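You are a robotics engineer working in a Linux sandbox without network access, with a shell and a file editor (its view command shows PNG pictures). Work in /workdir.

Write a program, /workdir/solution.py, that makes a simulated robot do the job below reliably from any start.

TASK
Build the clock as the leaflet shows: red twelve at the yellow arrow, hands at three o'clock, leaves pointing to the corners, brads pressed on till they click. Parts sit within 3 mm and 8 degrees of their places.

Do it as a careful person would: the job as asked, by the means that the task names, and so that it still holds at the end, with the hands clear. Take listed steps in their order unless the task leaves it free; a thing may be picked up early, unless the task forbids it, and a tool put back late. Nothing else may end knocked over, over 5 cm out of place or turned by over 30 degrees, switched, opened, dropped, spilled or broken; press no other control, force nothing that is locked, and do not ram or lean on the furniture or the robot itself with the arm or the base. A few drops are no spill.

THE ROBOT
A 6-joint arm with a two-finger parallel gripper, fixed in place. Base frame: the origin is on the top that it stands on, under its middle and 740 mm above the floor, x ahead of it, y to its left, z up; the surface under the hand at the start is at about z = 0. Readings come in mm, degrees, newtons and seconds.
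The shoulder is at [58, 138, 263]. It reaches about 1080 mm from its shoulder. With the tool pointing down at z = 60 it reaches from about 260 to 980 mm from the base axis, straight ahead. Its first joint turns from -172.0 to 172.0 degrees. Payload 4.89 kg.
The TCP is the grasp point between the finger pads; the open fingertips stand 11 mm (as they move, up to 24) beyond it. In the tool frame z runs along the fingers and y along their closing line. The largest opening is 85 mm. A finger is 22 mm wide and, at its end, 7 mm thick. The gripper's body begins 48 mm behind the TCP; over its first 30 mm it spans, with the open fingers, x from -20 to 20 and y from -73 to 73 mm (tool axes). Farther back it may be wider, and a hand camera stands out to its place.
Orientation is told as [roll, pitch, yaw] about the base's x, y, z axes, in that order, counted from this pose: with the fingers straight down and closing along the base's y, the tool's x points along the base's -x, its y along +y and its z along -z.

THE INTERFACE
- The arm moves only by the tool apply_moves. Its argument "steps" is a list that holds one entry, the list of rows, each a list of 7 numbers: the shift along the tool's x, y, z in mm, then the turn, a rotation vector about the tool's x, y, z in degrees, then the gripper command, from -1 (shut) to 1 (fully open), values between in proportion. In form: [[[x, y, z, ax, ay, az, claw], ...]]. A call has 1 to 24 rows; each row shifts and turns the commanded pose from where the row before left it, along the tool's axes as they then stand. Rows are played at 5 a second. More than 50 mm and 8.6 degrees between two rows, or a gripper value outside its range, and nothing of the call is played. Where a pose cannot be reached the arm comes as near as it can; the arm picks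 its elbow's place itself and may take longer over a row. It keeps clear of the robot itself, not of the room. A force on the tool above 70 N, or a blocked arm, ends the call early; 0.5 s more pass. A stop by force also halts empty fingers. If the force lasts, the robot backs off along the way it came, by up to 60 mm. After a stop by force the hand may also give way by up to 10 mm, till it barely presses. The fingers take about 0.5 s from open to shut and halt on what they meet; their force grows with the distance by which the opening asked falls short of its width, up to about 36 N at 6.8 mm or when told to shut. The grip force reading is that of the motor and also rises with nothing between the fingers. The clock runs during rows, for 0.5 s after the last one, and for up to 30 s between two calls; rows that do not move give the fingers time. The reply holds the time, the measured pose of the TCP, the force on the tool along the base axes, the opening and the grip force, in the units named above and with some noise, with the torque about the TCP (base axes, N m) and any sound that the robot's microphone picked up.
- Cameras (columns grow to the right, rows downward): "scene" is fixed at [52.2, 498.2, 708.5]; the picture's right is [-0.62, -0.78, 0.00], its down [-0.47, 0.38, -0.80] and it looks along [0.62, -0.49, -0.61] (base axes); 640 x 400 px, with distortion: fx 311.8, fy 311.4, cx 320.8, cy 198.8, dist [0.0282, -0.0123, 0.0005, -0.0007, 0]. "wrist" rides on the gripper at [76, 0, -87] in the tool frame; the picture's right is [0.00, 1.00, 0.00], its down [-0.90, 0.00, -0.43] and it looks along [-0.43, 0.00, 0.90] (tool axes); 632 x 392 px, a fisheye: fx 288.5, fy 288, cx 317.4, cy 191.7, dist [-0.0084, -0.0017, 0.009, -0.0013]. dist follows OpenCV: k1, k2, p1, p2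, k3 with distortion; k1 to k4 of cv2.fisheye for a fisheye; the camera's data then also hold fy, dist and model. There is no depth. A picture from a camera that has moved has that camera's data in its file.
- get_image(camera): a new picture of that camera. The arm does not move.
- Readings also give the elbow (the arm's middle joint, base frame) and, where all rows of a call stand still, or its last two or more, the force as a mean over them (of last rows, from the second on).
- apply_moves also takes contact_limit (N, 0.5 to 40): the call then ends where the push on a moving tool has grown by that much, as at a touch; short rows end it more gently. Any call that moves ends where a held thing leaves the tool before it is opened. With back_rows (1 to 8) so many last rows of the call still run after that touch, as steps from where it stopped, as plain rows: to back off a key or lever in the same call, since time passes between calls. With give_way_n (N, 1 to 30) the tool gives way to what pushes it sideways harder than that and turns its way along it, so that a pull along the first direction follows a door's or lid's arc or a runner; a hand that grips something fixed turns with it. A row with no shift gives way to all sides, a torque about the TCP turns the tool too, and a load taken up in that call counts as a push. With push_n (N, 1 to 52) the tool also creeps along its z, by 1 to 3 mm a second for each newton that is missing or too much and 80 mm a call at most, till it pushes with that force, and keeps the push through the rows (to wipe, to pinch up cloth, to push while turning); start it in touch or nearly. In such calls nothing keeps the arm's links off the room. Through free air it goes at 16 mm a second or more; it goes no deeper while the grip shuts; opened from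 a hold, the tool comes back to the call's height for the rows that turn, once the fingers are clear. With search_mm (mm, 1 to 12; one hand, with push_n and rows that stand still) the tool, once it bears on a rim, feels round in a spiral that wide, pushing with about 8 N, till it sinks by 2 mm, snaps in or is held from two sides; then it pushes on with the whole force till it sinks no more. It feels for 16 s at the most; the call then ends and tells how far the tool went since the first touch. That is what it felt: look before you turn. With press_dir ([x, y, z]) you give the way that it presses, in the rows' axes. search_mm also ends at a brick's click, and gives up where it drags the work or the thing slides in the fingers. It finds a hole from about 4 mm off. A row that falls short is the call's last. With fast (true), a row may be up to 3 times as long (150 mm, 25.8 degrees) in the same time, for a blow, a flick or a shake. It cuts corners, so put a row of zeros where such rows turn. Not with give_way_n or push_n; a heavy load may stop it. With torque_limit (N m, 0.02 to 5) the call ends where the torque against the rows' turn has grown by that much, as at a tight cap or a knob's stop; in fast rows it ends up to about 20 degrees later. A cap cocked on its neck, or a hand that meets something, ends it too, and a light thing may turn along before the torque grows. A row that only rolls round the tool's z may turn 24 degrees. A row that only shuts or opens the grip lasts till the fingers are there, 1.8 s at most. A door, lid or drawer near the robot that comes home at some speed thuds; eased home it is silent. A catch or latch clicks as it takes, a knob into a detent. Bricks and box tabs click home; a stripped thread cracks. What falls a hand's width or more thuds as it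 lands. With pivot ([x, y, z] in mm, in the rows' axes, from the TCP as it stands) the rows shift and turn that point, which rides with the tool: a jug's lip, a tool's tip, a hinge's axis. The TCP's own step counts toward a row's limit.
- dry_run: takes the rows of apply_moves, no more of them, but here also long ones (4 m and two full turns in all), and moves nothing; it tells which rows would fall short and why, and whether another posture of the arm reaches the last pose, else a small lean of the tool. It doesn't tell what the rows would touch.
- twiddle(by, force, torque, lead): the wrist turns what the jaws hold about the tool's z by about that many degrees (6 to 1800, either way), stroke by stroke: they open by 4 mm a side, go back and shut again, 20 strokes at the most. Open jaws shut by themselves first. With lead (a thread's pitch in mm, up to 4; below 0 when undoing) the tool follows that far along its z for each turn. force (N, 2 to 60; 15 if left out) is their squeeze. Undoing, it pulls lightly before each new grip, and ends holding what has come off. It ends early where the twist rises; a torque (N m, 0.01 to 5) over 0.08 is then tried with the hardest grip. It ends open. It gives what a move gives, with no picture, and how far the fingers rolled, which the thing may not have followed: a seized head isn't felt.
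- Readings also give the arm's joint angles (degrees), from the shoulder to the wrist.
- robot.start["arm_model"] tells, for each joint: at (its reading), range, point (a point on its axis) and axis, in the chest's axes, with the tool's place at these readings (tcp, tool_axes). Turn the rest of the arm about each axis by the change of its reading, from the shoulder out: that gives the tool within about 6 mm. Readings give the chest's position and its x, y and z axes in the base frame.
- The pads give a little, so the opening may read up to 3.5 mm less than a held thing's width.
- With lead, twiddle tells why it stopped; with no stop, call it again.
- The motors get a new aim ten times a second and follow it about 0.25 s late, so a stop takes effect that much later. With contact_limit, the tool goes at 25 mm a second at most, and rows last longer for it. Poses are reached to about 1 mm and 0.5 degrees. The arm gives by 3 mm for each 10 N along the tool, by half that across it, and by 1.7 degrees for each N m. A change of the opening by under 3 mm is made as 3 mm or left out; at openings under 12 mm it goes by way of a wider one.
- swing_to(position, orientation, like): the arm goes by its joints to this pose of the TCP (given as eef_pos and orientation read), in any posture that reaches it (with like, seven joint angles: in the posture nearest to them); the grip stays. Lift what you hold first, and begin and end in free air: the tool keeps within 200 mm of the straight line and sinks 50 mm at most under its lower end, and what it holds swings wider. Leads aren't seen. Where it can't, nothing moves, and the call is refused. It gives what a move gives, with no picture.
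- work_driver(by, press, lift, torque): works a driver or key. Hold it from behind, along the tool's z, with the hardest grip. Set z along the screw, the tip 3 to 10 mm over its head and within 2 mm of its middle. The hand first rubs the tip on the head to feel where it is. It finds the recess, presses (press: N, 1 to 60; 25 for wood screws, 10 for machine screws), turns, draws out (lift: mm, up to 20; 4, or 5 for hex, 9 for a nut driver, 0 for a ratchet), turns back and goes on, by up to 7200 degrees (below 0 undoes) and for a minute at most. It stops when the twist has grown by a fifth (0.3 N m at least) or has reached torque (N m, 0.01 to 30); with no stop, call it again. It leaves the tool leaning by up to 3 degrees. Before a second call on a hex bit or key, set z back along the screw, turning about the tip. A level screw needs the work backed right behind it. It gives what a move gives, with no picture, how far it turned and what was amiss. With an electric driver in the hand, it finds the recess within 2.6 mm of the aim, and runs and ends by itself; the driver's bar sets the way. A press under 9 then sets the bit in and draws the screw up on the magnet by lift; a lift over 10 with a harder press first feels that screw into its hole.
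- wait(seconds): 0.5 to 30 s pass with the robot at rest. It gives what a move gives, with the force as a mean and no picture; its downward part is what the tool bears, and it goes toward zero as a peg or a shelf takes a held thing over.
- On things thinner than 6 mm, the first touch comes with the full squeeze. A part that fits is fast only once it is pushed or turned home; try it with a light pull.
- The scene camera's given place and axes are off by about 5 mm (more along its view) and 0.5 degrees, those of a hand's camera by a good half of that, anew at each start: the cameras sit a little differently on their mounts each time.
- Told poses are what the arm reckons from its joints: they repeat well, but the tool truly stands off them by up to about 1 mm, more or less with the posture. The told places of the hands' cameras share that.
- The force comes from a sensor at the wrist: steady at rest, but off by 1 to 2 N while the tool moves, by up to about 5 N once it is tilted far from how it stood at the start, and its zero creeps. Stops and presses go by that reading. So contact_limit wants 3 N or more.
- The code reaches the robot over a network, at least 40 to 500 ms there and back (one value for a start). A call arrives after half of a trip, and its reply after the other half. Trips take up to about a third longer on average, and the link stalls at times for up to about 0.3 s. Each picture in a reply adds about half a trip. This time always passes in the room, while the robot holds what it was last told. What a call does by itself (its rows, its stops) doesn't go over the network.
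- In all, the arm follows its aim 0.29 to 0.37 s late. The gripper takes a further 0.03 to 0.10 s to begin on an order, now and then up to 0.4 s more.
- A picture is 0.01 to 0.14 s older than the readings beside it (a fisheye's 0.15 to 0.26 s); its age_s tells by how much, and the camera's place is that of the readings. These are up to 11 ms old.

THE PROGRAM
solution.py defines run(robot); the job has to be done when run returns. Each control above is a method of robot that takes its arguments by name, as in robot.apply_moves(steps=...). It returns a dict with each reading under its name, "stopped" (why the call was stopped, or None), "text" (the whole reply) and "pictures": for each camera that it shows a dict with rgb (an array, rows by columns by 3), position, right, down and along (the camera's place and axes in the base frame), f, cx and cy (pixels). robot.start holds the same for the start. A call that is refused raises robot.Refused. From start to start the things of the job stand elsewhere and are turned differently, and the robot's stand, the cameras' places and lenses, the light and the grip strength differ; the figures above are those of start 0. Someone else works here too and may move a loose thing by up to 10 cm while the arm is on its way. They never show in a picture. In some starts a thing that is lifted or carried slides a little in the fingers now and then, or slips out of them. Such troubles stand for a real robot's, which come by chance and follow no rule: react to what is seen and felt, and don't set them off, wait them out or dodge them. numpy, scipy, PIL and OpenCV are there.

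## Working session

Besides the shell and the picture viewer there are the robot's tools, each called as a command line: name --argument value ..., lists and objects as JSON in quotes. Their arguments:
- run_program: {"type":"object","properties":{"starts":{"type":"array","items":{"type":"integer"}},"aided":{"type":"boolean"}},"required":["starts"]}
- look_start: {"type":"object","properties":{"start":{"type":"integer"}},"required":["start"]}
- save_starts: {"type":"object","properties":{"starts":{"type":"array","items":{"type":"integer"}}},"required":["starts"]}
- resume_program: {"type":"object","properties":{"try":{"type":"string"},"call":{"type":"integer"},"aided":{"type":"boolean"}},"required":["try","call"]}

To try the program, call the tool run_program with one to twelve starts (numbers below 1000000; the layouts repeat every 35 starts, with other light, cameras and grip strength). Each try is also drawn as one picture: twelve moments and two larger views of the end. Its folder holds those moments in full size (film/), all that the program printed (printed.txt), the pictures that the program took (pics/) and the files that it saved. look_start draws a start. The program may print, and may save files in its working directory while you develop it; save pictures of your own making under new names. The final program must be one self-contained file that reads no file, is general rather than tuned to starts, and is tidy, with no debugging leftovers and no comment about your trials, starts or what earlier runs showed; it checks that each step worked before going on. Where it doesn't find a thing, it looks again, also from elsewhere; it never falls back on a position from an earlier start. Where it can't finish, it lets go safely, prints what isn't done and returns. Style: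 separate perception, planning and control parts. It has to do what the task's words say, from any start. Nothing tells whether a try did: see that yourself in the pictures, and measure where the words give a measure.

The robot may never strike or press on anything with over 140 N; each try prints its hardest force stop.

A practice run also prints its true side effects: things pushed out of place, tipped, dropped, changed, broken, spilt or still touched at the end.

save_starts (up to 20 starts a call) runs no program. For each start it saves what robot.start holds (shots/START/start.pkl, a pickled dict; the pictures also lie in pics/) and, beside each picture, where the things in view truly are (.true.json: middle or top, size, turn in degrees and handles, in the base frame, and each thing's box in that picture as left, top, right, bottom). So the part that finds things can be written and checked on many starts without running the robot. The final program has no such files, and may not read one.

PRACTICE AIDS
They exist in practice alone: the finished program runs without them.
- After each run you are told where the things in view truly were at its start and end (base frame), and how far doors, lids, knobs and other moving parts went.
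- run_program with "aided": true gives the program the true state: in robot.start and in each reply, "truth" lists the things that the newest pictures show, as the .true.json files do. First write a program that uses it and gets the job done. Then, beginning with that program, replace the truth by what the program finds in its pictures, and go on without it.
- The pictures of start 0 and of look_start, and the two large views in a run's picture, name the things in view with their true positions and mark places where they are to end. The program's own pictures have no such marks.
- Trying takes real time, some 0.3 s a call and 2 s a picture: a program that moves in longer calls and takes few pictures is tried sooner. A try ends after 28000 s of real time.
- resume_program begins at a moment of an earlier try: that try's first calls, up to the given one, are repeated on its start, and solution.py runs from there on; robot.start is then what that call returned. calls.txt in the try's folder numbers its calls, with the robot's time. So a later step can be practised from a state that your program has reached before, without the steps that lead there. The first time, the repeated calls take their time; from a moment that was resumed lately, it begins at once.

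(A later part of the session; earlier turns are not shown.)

run_program --starts '[3,1,5,10]'

```text
start 3: the program ran to its end; ended at 1097 s after 527 calls; force stops 0; side effects: none; picture: runs/024_start3/film.png
truly, at the start (base frame, mm): clock plaque middle [443.0, 61.0, 35.0], turned -134.0 degrees; cream dial ring middle [286.0, -113.0, 12.0], turned -94.0 degrees; short hour hand middle [564.0, 228.0, 13.0], turned -44.0 degrees; long minute hand middle [631.0, 295.0, 12.0], turned -44.0 degrees; gold gear middle [685.0, 122.0, 14.0], turned 131.0 degrees; teal gear middle [619.0, 169.0, 14.0], turned -134.0 degrees; orange gear middle [801.0, 167.0, 14.0], turned 83.0 degrees; wooden bobbin middle [742.0, 103.0, 15.0], turned -138.0 degrees; white gear middle [780.0, 301.0, 14.0], turned -142.0 degrees; wooden bobbin middle [836.0, 250.0, 15.0], turned 107.0 degrees; red cast flower middle [291.0, -306.0, 28.0], turned -135.0 degrees; yellow cast flower middle [411.0, -266.0, 16.0], turned 136.0 degrees; red cast flower middle [390.0, -328.0, 16.0], turned -158.0 degrees; blue cast flower middle [438.0, -158.0, 28.0], turned -134.0 degrees; green leaf sprig middle [177.0, -187.0, 26.0], turned 136.0 degrees; green leaf sprig middle [227.0, -236.0, 26.0], turned 136.0 degrees
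truly, at the end (base frame, mm): clock plaque middle [444.0, 61.0, 35.0], turned -134.0 degrees; cream dial ring middle [443.0, 61.0, 32.0], turned -134.0 degrees; short hour hand middle [434.0, 52.0, 43.0], turned 134.0 degrees; long minute hand middle [460.0, 44.0, 51.0], turned -137.0 degrees; gold gear middle [549.0, 94.0, 34.0], turned 136.0 degrees; teal gear middle [469.0, 170.0, 34.0], turned -122.0 degrees; orange gear middle [503.0, 126.0, 47.0], turned 82.0 degrees; wooden bobbin middle [503.0, 126.0, 35.0], turned -165.0 degrees; white gear middle [531.0, 52.0, 47.0], turned -168.0 degrees; wooden bobbin middle [531.0, 52.0, 35.0], turned 89.0 degrees; red cast flower middle [395.0, -29.0, 30.0], turned -152.0 degrees; yellow cast flower middle [356.0, 10.0, 30.0], turned -91.0 degrees; red cast flower middle [353.0, 66.0, 30.0], turned 18.0 degrees; blue cast flower middle [451.0, -29.0, 30.0], turned -91.0 degrees; green leaf sprig middle [301.0, 37.0, 28.0], turned 94.0 degrees; green leaf sprig middle [420.0, -82.0, 28.0], turned 176.0 degrees
teal gear: the part does not lie as it did
yellow flower: the part did not go into its seat
BUILT

start 1: the program ran to its end; ended at 977 s after 490 calls; force stops 0; side effects: none; picture: runs/024_start1/film.png
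truly, at the start (base frame, mm): clock plaque middle [442.0, 53.0, 35.0], turned -135.0 degrees; cream dial ring middle [283.0, -120.0, 12.0], turned -95.0 degrees; short hour hand middle [565.0, 218.0, 13.0], turned -45.0 degrees; long minute hand middle [631.0, 285.0, 12.0], turned -45.0 degrees; gold gear middle [680.0, 97.0, 14.0], turned -37.0 degrees; teal gear middle [618.0, 190.0, 14.0], turned 21.0 degrees; orange gear middle [820.0, 286.0, 12.0], turned 50.0 degrees; wooden bobbin middle [692.0, 199.0, 15.0], turned 73.0 degrees; white gear middle [894.0, 204.0, 10.0], turned 61.0 degrees; wooden bobbin middle [745.0, 211.0, 15.0], turned -124.0 degrees; red cast flower middle [392.0, -312.0, 16.0], turned 77.0 degrees; yellow cast flower middle [351.0, -364.0, 16.0], turned -29.0 degrees; red cast flower middle [336.0, -265.0, 28.0], turned -135.0 degrees; blue cast flower middle [435.0, -166.0, 28.0], turned -135.0 degrees; green leaf sprig middle [173.0, -193.0, 26.0], turned 135.0 degrees; green leaf sprig middle [160.0, -299.0, 14.0], turned -65.0 degrees
truly, at the end (base frame, mm): clock plaque middle [442.0, 53.0, 35.0], turned -135.0 degrees; cream dial ring middle [442.0, 52.0, 32.0], turned -134.0 degrees; short hour hand middle [433.0, 44.0, 43.0], turned 136.0 degrees; long minute hand middle [459.0, 37.0, 51.0], turned -134.0 degrees; gold gear middle [548.0, 84.0, 34.0], turned -28.0 degrees; teal gear middle [469.0, 161.0, 34.0], turned 22.0 degrees; orange gear middle [502.0, 117.0, 47.0], turned 22.0 degrees; white gear middle [530.0, 43.0, 47.0], turned 68.0 degrees; red cast flower middle [393.0, -36.0, 30.0], turned 58.0 degrees; yellow cast flower middle [355.0, 2.0, 30.0], turned 91.0 degrees; red cast flower middle [352.0, 58.0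, 30.0], turned 47.0 degrees; blue cast flower middle [448.0, -38.0, 30.0], turned -77.0 degrees; green leaf sprig middle [173.0, -194.0, 26.0], turned 135.0 degrees; green leaf sprig middle [160.0, -299.0, 14.0], turned -65.0 degrees; silver brad middle [502.0, 117.0, 60.0], turned -26.0 degrees; silver brad middle [442.0, 53.0, 63.0], turned -109.0 degrees
upper leaves: the jaws did not close on the part as planned
upper leaves: there is no way to grip the part
upper leaves: there is no way to grip the part
upper leaves: there is no way to grip the part
upper leaves: there is no way to grip the part
upper leaves: there is no way to grip the part
upper leaves: there is no way to grip the part
upper leaves: there is no way to grip the part
upper leaves: there is no way to grip the part
upper leaves: there is no way to grip the part
FAILED the upper leaves could not be put in place

start 5: the program ran to its end; ended at 458 s after 197 calls; force stops 1, the hardest at 113 N; side effects: none; picture: runs/024_start5/film.png
truly, at the start (base frame, mm): clock plaque middle [442.0, 53.0, 35.0], turned -135.0 degrees; cream dial ring middle [283.0, -120.0, 12.0], turned -95.0 degrees; short hour hand middle [565.0, 218.0, 13.0], turned -45.0 degrees; long minute hand middle [631.0, 285.0, 12.0], turned -45.0 degrees; gold gear middle [682.0, 95.0, 14.0], turned -135.0 degrees; teal gear middle [610.0, 147.0, 14.0], turned -55.0 degrees; orange gear middle [779.0, 153.0, 14.0], turned 36.0 degrees; wooden bobbin middle [765.0, 344.0, 7.0], turned -43.0 degrees; white gear middle [878.0, 163.0, 6.0], turned -150.0 degrees; wooden bobbin middle [725.0, 98.0, 15.0], turned 142.0 degrees; red cast flower middle [385.0, -216.0, 28.0], turned -135.0 degrees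; yellow cast flower middle [264.0, -341.0, 24.0], turned 88.0 degrees; red cast flower middle [381.0, -341.0, 16.0], turned 171.0 degrees; blue cast flower middle [435.0, -166.0, 28.0], turned -135.0 degrees; green leaf sprig middle [173.0, -193.0, 26.0], turned 135.0 degrees; green leaf sprig middle [212.0, -294.0, 22.0], turned -44.0 degrees
truly, at the end (base frame, mm): clock plaque middle [442.0, 53.0, 35.0], turned -135.0 degrees; cream dial ring middle [442.0, 53.0, 32.0], turned -137.0 degrees; short hour hand middle [565.0, 218.0, 13.0], turned -45.0 degrees; long minute hand middle [631.0, 285.0, 12.0], turned -45.0 degrees; gold gear middle [682.0, 95.0, 14.0], turned -135.0 degrees; teal gear middle [610.0, 147.0, 14.0], turned -55.0 degrees; orange gear middle [779.0, 153.0, 14.0], turned 36.0 degrees; wooden bobbin middle [765.0, 344.0, 7.0], turned -43.0 degrees; white gear middle [878.0, 163.0, 6.0], turned -150.0 degrees; wooden bobbin middle [511.0, 43.0, 35.0], turned 90.0 degrees; red cast flower middle [385.0, -216.0, 28.0], turned -135.0 degrees; yellow cast flower middle [264.0, -341.0, 24.0], turned 88.0 degrees; red cast flower middle [381.0, -341.0, 16.0], turned 171.0 degrees; blue cast flower middle [435.0, -166.0, 28.0], turned -135.0 degrees; green leaf sprig middle [173.0, -193.0, 26.0], turned 135.0 degrees; green leaf sprig middle [212.0, -294.0, 22.0], turned -44.0 degrees
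bobbin for the white gear: the part is not in its seat
bobbin for the white gear: the part does not lie as it did
bobbin for the white gear: the part does not lie as it did
bobbin for the white gear: the part does not lie as it did
bobbin for the white gear: the part does not lie as it did
bobbin for the white gear: the jaws did not close on the part as planned
bobbin for the white gear: the part does not lie as it did
bobbin for the white gear: the part does not lie as it did
bobbin for the white gear: the part does not lie as it did
bobbin for the white gear: the part does not lie as it did
FAILED the bobbin for the white gear could not be put in place

start 10: the program ran to its end; ended at 3144 s after 1243 calls; force stops 0; side effects: none; picture: runs/024_start10/film.png
truly, at the start (base frame, mm): clock plaque middle [450.0, -275.0, 35.0], turned -180.0 degrees; cream dial ring middle [215.0, -285.0, 12.0], turned -140.0 degrees; short hour hand middle [654.0, -245.0, 13.0], turned -90.0 degrees; long minute hand middle [748.0, -245.0, 12.0], turned -90.0 degrees; gold gear middle [650.0, -415.0, 14.0], turned -180.0 degrees; teal gear middle [673.0, -283.0, 14.0], turned -175.0 degrees; orange gear middle [879.0, -446.0, 12.0], turned 35.0 degrees; wooden bobbin middle [777.0, -343.0, 15.0], turned 58.0 degrees; white gear middle [798.0, -271.0, 14.0], turned 106.0 degrees; wooden bobbin middle [718.0, -507.0, 7.0], turned -41.0 degrees; red cast flower middle [203.0, -490.0, 13.0], turned 123.0 degrees; yellow cast flower middle [66.0, -527.0, 16.0], turned 153.0 degrees; red cast flower middle [32.0, -509.0, 16.0], turned -76.0 degrees; blue cast flower middle [339.0, -436.0, 24.0], turned -22.0 degrees; green leaf sprig middle [86.0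, -259.0, 26.0], turned 90.0 degrees; green leaf sprig middle [105.0, -532.0, 14.0], turned -70.0 degrees
truly, at the end (base frame, mm): clock plaque middle [450.0, -275.0, 35.0], turned -180.0 degrees; cream dial ring middle [450.0, -275.0, 32.0], turned 178.0 degrees; short hour hand middle [437.0, -275.0, 43.0], turned 86.0 degrees; long minute hand middle [449.0, -298.0, 50.0], turned 176.0 degrees; gold gear middle [548.0, -327.0, 34.0], turned -176.0 degrees; teal gear middle [545.0, -216.0, 34.0], turned -175.0 degrees; orange gear middle [539.0, -272.0, 47.0], turned 5.0 degrees; wooden bobbin middle [505.0, -343.0, 35.0], turned 42.0 degrees; white gear middle [505.0, -344.0, 47.0], turned 90.0 degrees; wooden bobbin middle [538.0, -273.0, 35.0], turned 72.0 degrees; red cast flower middle [203.0, -489.0, 11.0], turned 115.0 degrees; yellow cast flower middle [66.0, -527.0, 16.0], turned 153.0 degrees; red cast flower middle [32.0, -509.0, 16.0], turned -76.0 degrees; blue cast flower middle [339.0, -436.0, 24.0], turned -22.0 degrees; green leaf sprig middle [86.0, -259.0, 26.0], turned 90.0 degrees; green leaf sprig middle [105.0, -532.0, 14.0], turned -70.0 degrees
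minute hand: the part does not lie as it did
minute hand: no loose minute hand is to be found
minute hand: no loose minute hand is to be found
minute hand: no loose minute hand is to be found
minute hand: no loose minute hand is to be found
minute hand: no loose minute hand is to be found
minute hand: no loose minute hand is to be found
minute hand: no loose minute hand is to be found
minute hand: no loose minute hand is to be found
FAILED the minute hand could not be put in place
```

```bash
cd /workdir && ls && wc -l src/*.py && cat build.sh mk.py ed.py
```

```text
build.sh
cal1.py
crop.py
data.py
dev_collect.py
dev_head.py
dev_hooks.py
dev_orbit.py
dev_run.py
dev_state.py
dev_state_io.py
dev_x.py
ed.py
eng.py
geo.py
lib.py
mini.py
mk.py
pics
runs
shots
solution.py
src
start0
t.py
t_plan.py
t_survey.py
tl.py
v
   210 src/a_geometry.py
    43 src/b_hand.py
   204 src/c_parts.py
   384 src/d_sight.py
   371 src/e_scene.py
    62 src/g_kinematics.py
   224 src/h_space.py
   229 src/i_grasps.py
    91 src/k_arm.py
   135 src/m_scout.py
   279 src/n_builder.py
    11 src/z_run.py
  2243 total
#!/bin/bash
# usage: build.sh [extra dev file]   -> solution.py
cd /workdir
python3 - "$@" <<'P'
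import glob,sys
parts=[open(f).read().strip('\n') for f in sorted(glob.glob('src/[a-z]_*.py'))]
lib='\n\n\n'.join(parts)+'\n'
open('lib.py','w').write(lib)
open('solution.py','w').write(lib+''.join('\n\n'+open(f).read() for f in sys.argv[1:]))
P
# mk.py dev_file [run checkpoint [call]]
import sys,subprocess,pickle,base64
files=['dev_hooks.py']
if len(sys.argv)>2:
    C,_=pickle.load(open(f'runs/{sys.argv[2]}/ck.pkl','rb')); n=int(sys.argv[3])
    open('dev_state.py','w').write('STATE=%r\n'%base64.b64encode(pickle.dumps((int(sys.argv[-1]),C[n]))).decode()); files.append('dev_state.py')
subprocess.run(['./build.sh',*files,sys.argv[1]])
def sub(f,a,b):
    f='src/'+f if not f.startswith(('src/','dev')) else f
    s=open(f).read(); assert s.count(a)==1,(f,s.count(a),a); open(f,'w').write(s.replace(a,b))
def between(f,a,b,new):
    f='src/'+f if not f.startswith(('src/','dev')) else f
    s=open(f).read(); i=s.index(a); j=s.index(b,i) if b else len(s); open(f,'w').write(s[:i]+new+s[j:])
```

```bash
cd /workdir && cat src/a_geometry.py src/b_hand.py src/c_parts.py
```

```text
import functools
import itertools

import cv2
import numpy as np
from scipy import ndimage, sparse
from scipy.spatial.transform import Rotation

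# ======================================================================================
# Geometry.  Lengths are in mm, angles in degrees, poses are 4 x 4 matrices.
# ======================================================================================

X, Y, Z = np.eye(3)
TOOL_DOWN = np.diag([-1.0, 1.0, -1.0])


def unit(v):
    v = np.asarray(v, float)
    return v / (np.linalg.norm(v, axis=-1, keepdims=True) + 1e-12)


def turn(axis, degrees):
    return Rotation.from_rotvec(unit(axis) * np.radians(degrees)).as_matrix()


def turn_onto(a, b):
    """The smallest rotation that takes direction a to direction b."""
    axis = np.cross(a, b)
    if np.linalg.norm(axis) < 1e-9:
        axis = np.cross(a, X if abs(unit(a)[0]) < 0.9 else Y)
    return turn(axis, angle(a, b))


def angle(a, b):
    return np.degrees(np.arccos(np.clip(np.sum(unit(a) * unit(b), axis=-1), -1, 1)))


def heading(v):
    return np.degrees(np.arctan2(v[1], v[0]))


def wrap(degrees):
    return (degrees + 180) % 360 - 180


def pose(position=(0, 0, 0), rotation=None):
    T = np.eye(4)
    T[:3, 3] = position
    if rotation is not None:
        T[:3, :3] = rotation
    return T


def invert(T):
    return pose(-T[:3, :3].T @ T[:3, 3], T[:3, :3].T)


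def apply(T, points):
    return np.asarray(points, float) @ T[:3, :3].T + T[:3, 3]


def shifted(T, offset):
    return pose(T[:3, 3] + offset, T[:3, :3])


def nudged(T, change):
    """T shifted by change[:3] and turned about its own origin by the vector change[3:]."""
    return pose(T[:3, 3] + change[:3],
                Rotation.from_rotvec(np.radians(change[3:6])).as_matrix() @ T[:3, :3])


def turn_between(A, B):
    """The rotation vector, in A's axes, that leads from pose A to pose B."""
    return np.degrees(Rotation.from_matrix(A[:3, :3].T @ B[:3, :3]).as_rotvec())


def blend(A, B, share):
    rotation = Rotation.from_rotvec(np.radians(turn_between(A, B)) * share).as_matrix()
    return pose(A[:3, 3] + share * (B[:3, 3] - A[:3, 3]), A[:3, :3] @ rotation)


def distance(A, B):
    return np.linalg.norm(A[:3, 3] - B[:3, 3])


def sphere_directions(count):
    height = 1 - 2 * (np.arange(count) + 0.5) / count
    around = np.arange(count) * np.pi * (3 - np.sqrt(5))
    radius = np.sqrt(1 - height ** 2)
    return np.stack([radius * np.cos(around), radius * np.sin(around), height], axis=1)


# ======================================================================================
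# Shapes: triangle meshes that can tell which of their edges a camera sees.
# ======================================================================================

def lathe(profile, sides=24, at=(0, 0, 0)):
    """Triangles of a body of revolution; the (radius, height) profile runs bottom to top."""
    around = np.linspace(0, 2 * np.pi, sides + 1)
    stretch = 2 / (1 + np.cos(np.pi / sides))
    rings = [np.stack([stretch * r * np.cos(around), stretch * r * np.sin(around),
                       np.full(sides + 1, float(h))], axis=1) for r, h in profile]
    triangles = []
    for low, high in zip(rings, rings[1:]):
        triangles += [np.stack([low[:-1], low[1:], high[1:]], axis=1),
                      np.stack([low[:-1], high[1:], high[:-1]], axis=1)]
    return np.concatenate(triangles) + at


def sheet(corners):
    """Triangles of a flat polygon that is star-shaped about its mean, corners anticlockwise."""
    corners = np.asarray(corners, float)
    middle = np.broadcast_to(corners.mean(axis=0), corners.shape)
    return np.stack([middle, corners, np.roll(corners, -1, axis=0)], axis=1)


def prism(outline, bottom, top):
    low = np.array([(x, y, bottom) for x, y in outline], float)
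    high = low + (top - bottom) * Z
    next_low, next_high = np.roll(low, -1, axis=0), np.roll(high, -1, axis=0)
    return np.concatenate([sheet(high), sheet(low[::-1]),
                           np.stack([low, next_low, next_high], axis=1),
                           np.stack([low, next_high, high], axis=1)])


def box(low, high):
    return prism([(low[0], low[1]), (high[0], low[1]), (high[0], high[1]), (low[0], high[1])],
                 low[2], high[2])


def box_points(low, high, spacing):
    ticks = [np.linspace(a, b, 2 + int((b - a) / spacing)) for a, b in zip(low, high)]
    points = np.stack(np.meshgrid(*ticks), axis=-1).reshape(-1, 3)
    return points[(np.isclose(points, low) | np.isclose(points, high)).any(axis=1)]


def hidden_behind(triangles, eye, points, slack=0.6):
    """Which points have one of the triangles between them and the eye."""
    a, b, c = (triangles[:, k] - eye for k in range(3))
    volume = np.einsum("ij,ij->i", a, np.cross(b, c))
    sides = np.stack([np.cross(b, c), np.cross(c, a), np.cross(a, b)])
    sides = (sides / np.where(np.abs(volume) < 1e-6, np.inf, volume)[:, None]).astype(np.float32)
    rays = (points - eye).astype(np.float32)
    u, v, w = (rays @ side.T for side in sides)
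    beyond = 1 + slack / np.linalg.norm(rays, axis=1, keepdims=True)
    return ((u > 0) & (v > 0) & (w > 0) & (u + v + w > beyond)).any(axis=1)


class Shape:
    """A mesh made of pieces, with points spread along its edges."""

    CREASE = 50
    DIRECTIONS = sphere_directions(300)

    def __init__(self, pieces, spacing=1.6):
        pieces = [self._without_slivers(piece) for piece in pieces]
        self.triangles = np.concatenate(pieces)
        self.owner = np.concatenate([np.full(len(piece), k) for k, piece in enumerate(pieces)])
        self._outlines = {}
        samples = [self._edge_samples(piece, spacing) for piece in pieces]
        self.points, self.tangents, self.left, self.right, self.inward, self.lengths = (
            np.concatenate(column) for column in zip(*samples))
        self.piece = np.concatenate([np.full(len(s[0]), k) for k, s in enumerate(samples)])
        self.crease = angle(self.left, self.right) > self.CREASE
        self.vertices = np.unique(self.triangles.reshape(-1, 3).round(2), axis=0)

    @staticmethod
    def _normals(triangles):
        return unit(np.cross(triangles[:, 1] - triangles[:, 0], triangles[:, 2] - triangles[:, 0]))

    @classmethod
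    def _without_slivers(cls, triangles):
        return triangles[np.linalg.norm(cls._normals(triangles), axis=1) > 0.5]

    @classmethod
    def _edge_samples(cls, triangles, spacing):
        edges = {}
        for triangle, normal in zip(triangles.round(4) + 0.0, cls._normals(triangles)):
            for k in range(3):
                ends = tuple(sorted([tuple(triangle[k]), tuple(triangle[k - 1])]))
                edges.setdefault(ends, []).append((normal, triangle[k - 2]))
        rows = []
        for ends, faces in edges.items():
            a, b = np.array(ends)
            left, right = faces[0][0], faces[1][0] if len(faces) > 1 else -faces[0][0]
            if left @ right > 0.9995:
                continue
            length = np.linalg.norm(b - a)
            count = max(1, round(length / spacing))
            inward = unit(-left - right if left @ right > -0.999 else faces[0][1] - (a + b) / 2)
            rows += [(a + (b - a) * (k + 0.5) / count, (b - a) / length, left, right, inward,
                      length / count) for k in range(count)]
        return [np.array(column) for column in zip(*rows)]

    def visible_edges(self, eye):
        """Indices of the edge samples that show from the eye, and which are on a contour."""
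        sight = eye - self.points
        left = np.einsum("ij,ij->i", self.left, sight) > 0
        right = np.einsum("ij,ij->i", self.right, sight) > 0
        contour = left != right
        index = np.flatnonzero(contour | (self.crease & left))
        index = index[~hidden_behind(self.triangles, eye, self.points[index])]
        return index, contour[index]

    def edges_from(self, direction):
        """As visible_edges, for the nearest of a fixed set of directions."""
        nearest = np.argmax(self.DIRECTIONS @ direction)
        if nearest not in self._outlines:
            self._outlines[nearest] = self.visible_edges(200 * self.DIRECTIONS[nearest])
        return self._outlines[nearest]
# ======================================================================================
# The robot's hand and stand.
# ======================================================================================

WIDEST = 85.0
CAMERA_PLACE = np.array([76.0, 0.0, -87.0])
HAND_BODY = [((-20, -73, -95), (20, 73, -48)), ((-56, -42, -160), (42, 42, -88)),
             ((42, -20, -125), (100, 20, -78))]
STAND_PLATE = np.array([(-112, -220, 70), (152, 152, 101)])


def fingertip(opening):
    """How far the fingertips stand beyond the TCP."""
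    return np.interp(opening, [0, 15, 30, 43, 60, 72, 85], [24, 24.2, 23.3, 21.8, 18.8, 15.6, 11])


def both_sides(low, high):
    return [(low, high), ((low[0], -high[1], low[2]), (high[0], -low[1], high[2]))]


def finger_links(opening):
    half, tip = opening / 2, fingertip(opening)
    return (both_sides((-14, half, tip - 58), (14, half + 28, tip - 38))
            + both_sides((-20, half, tip - 75), (20, min(73, half + 48), tip - 52)))


def hand_boxes(opening):
    """What the hand covers in its own camera's picture."""
    half, tip = opening / 2, fingertip(opening)
    return (both_sides((-11.5, half - 0.5, tip - 38), (11.5, half + 9, tip + 0.8))
            + both_sides((-20, half - 2, -90), (20, half + 42, tip - 33))
            + [((-22, -40, -100), (24, 40, -46))])


def hand_triangles(opening):
    return np.concatenate([box(*part) for part in hand_boxes(opening)])


def stand_triangles():
    """The plate that the arm stands on, its shoulder and the camera mast."""
    return np.concatenate([box(STAND_PLATE[0] * (1, 1, 0), STAND_PLATE[1]),
                           lathe([(70, 0), (70, 330), (0, 330)], at=(60, 0, 0)),
                           lathe([(50, 0), (50, 900), (0, 900)], at=(-85, -171, 0))])
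# ======================================================================================
# The kit: what its parts look like, where they are held and where they belong.
# A part's z runs along its bore or stem, from the face that it rests on when in place.
# ======================================================================================

# Log-chroma against the mat, its spread along and across the hue, and the log-lightness.
COLOURS = {
    "mat": ((0.0, 0.001), 0.045, 0.04, (-9, 9)),
    "white": ((0.07, 0.03), 0.045, 0.04, (-0.8, 9)),
    "silver": ((0.06, 0.01), 0.04, 0.05, (-1.0, 9)),
    "mirror": ((0.06, 0.01), 2.0, 2.0, (-9, 9)),
    "cream": ((0.10, 0.12), 0.09, 0.04, (-0.8, 9)),
    "black": ((0.03, -0.04), 0.2, 0.2, (-9, -0.95)),
    "wood": ((0.26, 0.32), 0.16, 0.06, (-9, 9)),
    "teal": ((-0.68, 0.0), 0.38, 0.14, (-9, 9)),
    "gold": ((0.28, 0.84), 0.36, 0.09, (-9, 9)),
    "orange": ((0.64, 0.59), 0.33, 0.1, (-9, 9)),
    "red": ((1.05, 0.1), 0.58, 0.2, (-9, 9)),
    "yellow": ((0.22, 0.95), 0.45, 0.13, (-9, 9)),
    "blue": ((-0.3, -0.37), 0.28, 0.13, (-9, 9)),
    "green": ((-0.37, 0.72), 0.48, 0.24, (-9, 9)),
}

BORE = 3.7
STEM = 14.0


def tube(inner, outer, bottom, top, sides=24):
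    return lathe([(inner, bottom), (outer, bottom), (outer, top), (inner, top), (inner, bottom)],
                 sides)


def rod(radius, bottom, top, sides=24, at=(0, 0, 0)):
    return lathe([(0, bottom), (radius, bottom), (radius, top), (0, top)], sides, at)


class Handle:
    """Where the jaws can take a part: closing along its y turned by any of the sides, round a point
    that lies the offset along that line. They bear on upright lines: (across, bottom, top)."""

    def __init__(self, width, lines, sides=range(0, 360, 15), offset=0.0, awkward=0.0):
        self.width, self.sides, self.offset, self.awkward = width, np.array(sides), offset, awkward
        self.lines = [np.array([(across, offset, z) for z in np.arange(bottom + 0.25, top, 0.5)])
                      for across, bottom, top in lines]


class Kind:
    """A kind of part: the coloured pieces that one sees, and the solid that one can touch.

    slack is how far the part's true outline may stray from that of its pieces, plainness how well
    it shows against the dark plaque, and firmness the share of its width that it keeps in a grip."""

    def __init__(self, name, pieces, handles, solid=None, middle=None, is_round=True, slack=0.3,
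                 lying_tilt=0, plainness=1.0, firmness=0.98):
        self.name, self.handles, self.is_round, self.slack = name, handles, is_round, slack
        self.lying_tilt, self.plainness, self.firmness = lying_tilt, plainness, firmness
        self.colours = [colour for colour, _ in pieces]
        self.shape = Shape([triangles for _, triangles in pieces])
        self.solid = self.shape.triangles if solid is None else np.concatenate(solid)
        self.corners = np.unique(self.solid.reshape(-1, 3).round(2), axis=0)
        self.has_stem = self.corners[:, 2].min() < -1
        low, high = self.shape.vertices.min(axis=0), self.shape.vertices.max(axis=0)
        self.middle = (low + high) / 2 if middle is None else np.array(middle, float)
        self.radius = np.linalg.norm(self.shape.vertices - self.middle, axis=1).max()


def gear(colour, inner, root, tip):
    pieces = [tube(inner, root, 0, 3.8, 36), lathe([(tip, 0), (tip, 3.8)], 36), tube(BORE, 7.8, 0, 12)]
    return Kind(f"{colour} gear", [(colour, piece) for piece in pieces],
                [Handle(16, [(0, 4, 12)]), Handle(2 * tip, [(0, 0, 4)], awkward=6)],
                [rod(tip, 0, 4), rod(8, 0, 12)], slack=0.4)


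def clock_hand(name, length, half_width, widest_at):
    outline = [(2.25, 6), (half_width, widest_at), (0, length), (-half_width, widest_at),
               (-2.25, 6)]
    return Kind(name, [("black", tube(BORE, 6.85, 0, 8.7)), ("black", prism(outline, 0.5, 2.2))],
                [Handle(14, [(0, 0, 9)])], middle=(0, 0, 4.5), is_round=False, plainness=0.55)


def stem():
    return lathe([(0, 0.4 - STEM), (1.8, 0.4 - STEM), (3, 2.4 - STEM), (3, 0.5)], 12)


def flower(colour):
    head = lathe([(0, 6.2), (8.5, 6.2), (17.8, 10.7), (17.8, 11.7), (16, 15.2), (2.5, 19.5),
                  (0, 19.5)], 21)
    return Kind(f"{colour} flower",
                [(colour, head), ("green", stem()), ("green", rod(6, 0.5, 6.2, 16))],
                [Handle(35, [(0, 6, 18)])], [stem(), rod(6, 0, 6, 12), rod(17.5, 6, 18)],
                (0, 0, 8), slack=1.0, lying_tilt=54)


def sprig():
    def blade(direction, length, half_width):
        along = np.array([0.2, 0.4, 0.6, 0.8, 1, 0.8, 0.6, 0.4, 0.2])
        across = np.array([0.45, 0.9, 1, 0.65, 0, -0.65, -1, -0.9, -0.45])
        corners = np.stack([half_width * across, length * along, 6.5 + 4 * along], axis=1)
        return "green", sheet(corners) @ turn(Z, direction).T

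    def span(side):
        """The grip from the back of the hub to the rim of the fan, which gives way the more."""
        across, along, _ = turn(Z, -side) @ fan
        return Handle(along + 28, [(0, 0, 13), (across, 5, 12)], [side], (along + 3) / 2,
                      3 + (side / 40) ** 2)

    hub, fan = lathe([(0, 0), (8, 0), (8, 11), (0, 14)]), np.array([0, 19, 0])
    return Kind("leaf sprig", [("green", hub), ("green", stem()), blade(0, 33.5, 8.3),
                               blade(34.5, 27.5, 6.3), blade(-34.5, 27.5, 6.3)],
                [Handle(16, [(0, 0, 13)]), *map(span, range(-42, 43, 14))],
                [stem(), rod(8, 0, 14), rod(17, 7, 10, at=fan)], (0, 9, 4), is_round=False, slack=0.8,
                lying_tilt=90, firmness=0.73)


RING = Kind("dial ring", [("cream", tube(43.5, 62, 0, 8, 72))],
            [Handle(20, [(0, 0, 8)], offset=52)])
BOBBIN = Kind("bobbin", [("wood", tube(BORE, 8, 0, 13))], [Handle(16, [(0, 0, 13)])])
TEAL_GEAR, GOLD_GEAR = gear("teal", 16.3, 20.7, 23.8), gear("gold", 20.2, 24.6, 27.7)
WHITE_GEAR, ORANGE_GEAR = gear("white", 12.1, 16.7, 19.8), gear("orange", 21.1, 25.5, 28.6)
HOUR_HAND = clock_hand("hour hand", 34, 5.3, 23.5)
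MINUTE_HAND = clock_hand("minute hand", 53, 3.7, 38)
BRAD = Kind("brad", [("silver", lathe([(0, 7.2), (8.1, 7.2), (7.6, 9.2), (6.4, 10.8), (4.2, 11.7), (0, 12)])),
                     ("mirror", tube(3.2, 8, 0, 7.2))], [Handle(16, [(0, 0, 8)])])
BLUE_FLOWER, RED_FLOWER, YELLOW_FLOWER = flower("blue"), flower("red"), flower("yellow")
SPRIG = sprig()
# The most striking kinds come first, so that duller ones are not sought where they lie.
KINDS = [RING, ORANGE_GEAR, GOLD_GEAR, TEAL_GEAR, BLUE_FLOWER, RED_FLOWER, YELLOW_FLOWER, SPRIG,
         WHITE_GEAR, MINUTE_HAND, HOUR_HAND, BOBBIN, BRAD]

# The plaque's frame lies in the middle of its face, y toward the yellow arrow.
PLAQUE_HALF, PLAQUE_THICKNESS = (130, 95), 20
BOSS_RADIUS, BOSS_HEIGHT = 43, 6
POSTS = {"teal": (-95.4, -58.0, 18), "gold": (-97.3, 52.2, 18), "white": (-55.1, 69.1, 31),
         "orange": (-88.4, -3.0, 31), "arbor": (0, 0, 34.5)}
EYELETS = [(60, 67.6), (98, 27), (98, -27), (60, -67.6), (108, 74.6), (108, -74.6)]


def rectangle(half, height=0):
    return [(sx * half[0], sy * half[1], height) for sx, sy in ((-1, -1), (1, -1), (1, 1), (-1, 1))]


def post(x, y, height):
    return lathe([(3, 0), (3, height - 2), (1.6, height), (0, height)], 12, (x, y, 0))


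PLAQUE = Shape([sheet(rectangle(PLAQUE_HALF)), lathe([(BOSS_RADIUS, BOSS_HEIGHT), (0, BOSS_HEIGHT)], 64)]
               + [lathe([(6.25, 0.1), (3.5, 0.1)], 16, (x, y, 0)) for x, y in EYELETS]
               + [sheet([(0, 66, 0.1), (9, 87, 0.1), (-9, 87, 0.1)])]
               + [post(*place) for place in POSTS.values()], spacing=3)
PLAQUE_SOLID = [prism([corner[:2] for corner in rectangle(PLAQUE_HALF)], -PLAQUE_THICKNESS, 0),
                rod(BOSS_RADIUS, 0, BOSS_HEIGHT + 1, 48)] + [post(*place) for place in POSTS.values()]
ARROW = (0, 80, 0)


class Seat:
    """A part's place on the plaque; entry is how far above it the part first engages."""

    def __init__(self, name, kind, place, height, entry, yaw=None):
        self.name, self.kind, self.entry, self.any_turn = name, kind, entry, yaw is None
        self.pose = pose((*place[:2], height), turn(Z, yaw or 0))


def on_post(name, kind, post_name, height, yaw=None):
    return Seat(name, kind, POSTS[post_name], height, POSTS[post_name][2] - height, yaw)


# The seats in the leaflet's order.
SEATS = [
    Seat("dial ring", RING, (0, 0), 0, BOSS_HEIGHT + 2, yaw=0),
    on_post("bobbin for the white gear", BOBBIN, "white", 0),
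    on_post("bobbin for the orange gear", BOBBIN, "orange", 0),
    on_post("teal gear", TEAL_GEAR, "teal", 0),
    on_post("gold gear", GOLD_GEAR, "gold", 0),
    on_post("white gear", WHITE_GEAR, "white", 13),
    on_post("orange gear", ORANGE_GEAR, "orange", 13),
    on_post("hour hand", HOUR_HAND, "arbor", 10, yaw=-90),
    on_post("minute hand", MINUTE_HAND, "arbor", 19, yaw=0),
    on_post("brad of the teal gear", BRAD, "teal", 13),
    on_post("brad of the gold gear", BRAD, "gold", 13),
    on_post("brad of the white gear", BRAD, "white", 26),
    on_post("brad of the orange gear", BRAD, "orange", 26),
    on_post("brad of the hands", BRAD, "arbor", 29.5),
    Seat("blue flower", BLUE_FLOWER, EYELETS[0], 0, STEM),
    Seat("upper red flower", RED_FLOWER, EYELETS[1], 0, STEM),
    Seat("yellow flower", YELLOW_FLOWER, EYELETS[2], 0, STEM),
    Seat("lower red flower", RED_FLOWER, EYELETS[3], 0, STEM),
    Seat("upper leaves", SPRIG, EYELETS[4], 0, STEM, yaw=-47),
    Seat("lower leaves", SPRIG, EYELETS[5], 0, STEM, yaw=-133),
]
# The seats that are looked at once more at the end, in groups that lie close together.
AUDITS = [[SEATS[k] for k in group] for group in ((0, 7, 8), (14, 15, 18), (16, 17, 19))]

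# The workplace: a mat, two wooden racks on it, and the leaflet leaning at its far edge.
MAT_HALF, MAT_TOP = (420, 170), 8.0
MAT = Shape([sheet(rectangle(MAT_HALF))], spacing=6)
RACK_HALVES, RACK_HEIGHT = [(125, 20), (55, 20)], 18.0
RACKS = [Shape([sheet(rectangle(half))], spacing=3) for half in RACK_HALVES]
LEAFLET_HALF, LEAFLET_LEAN = (210.5, 151), 29
LEAFLET = Shape([(sheet(rectangle(LEAFLET_HALF)) + (0, LEAFLET_HALF[1], 0))
                 @ turn(X, 90 - LEAFLET_LEAN).T + 6 * Z], spacing=6)


def rack_solid(half):
    return box((-half[0], -half[1], -RACK_HEIGHT), (*half, 0))
```

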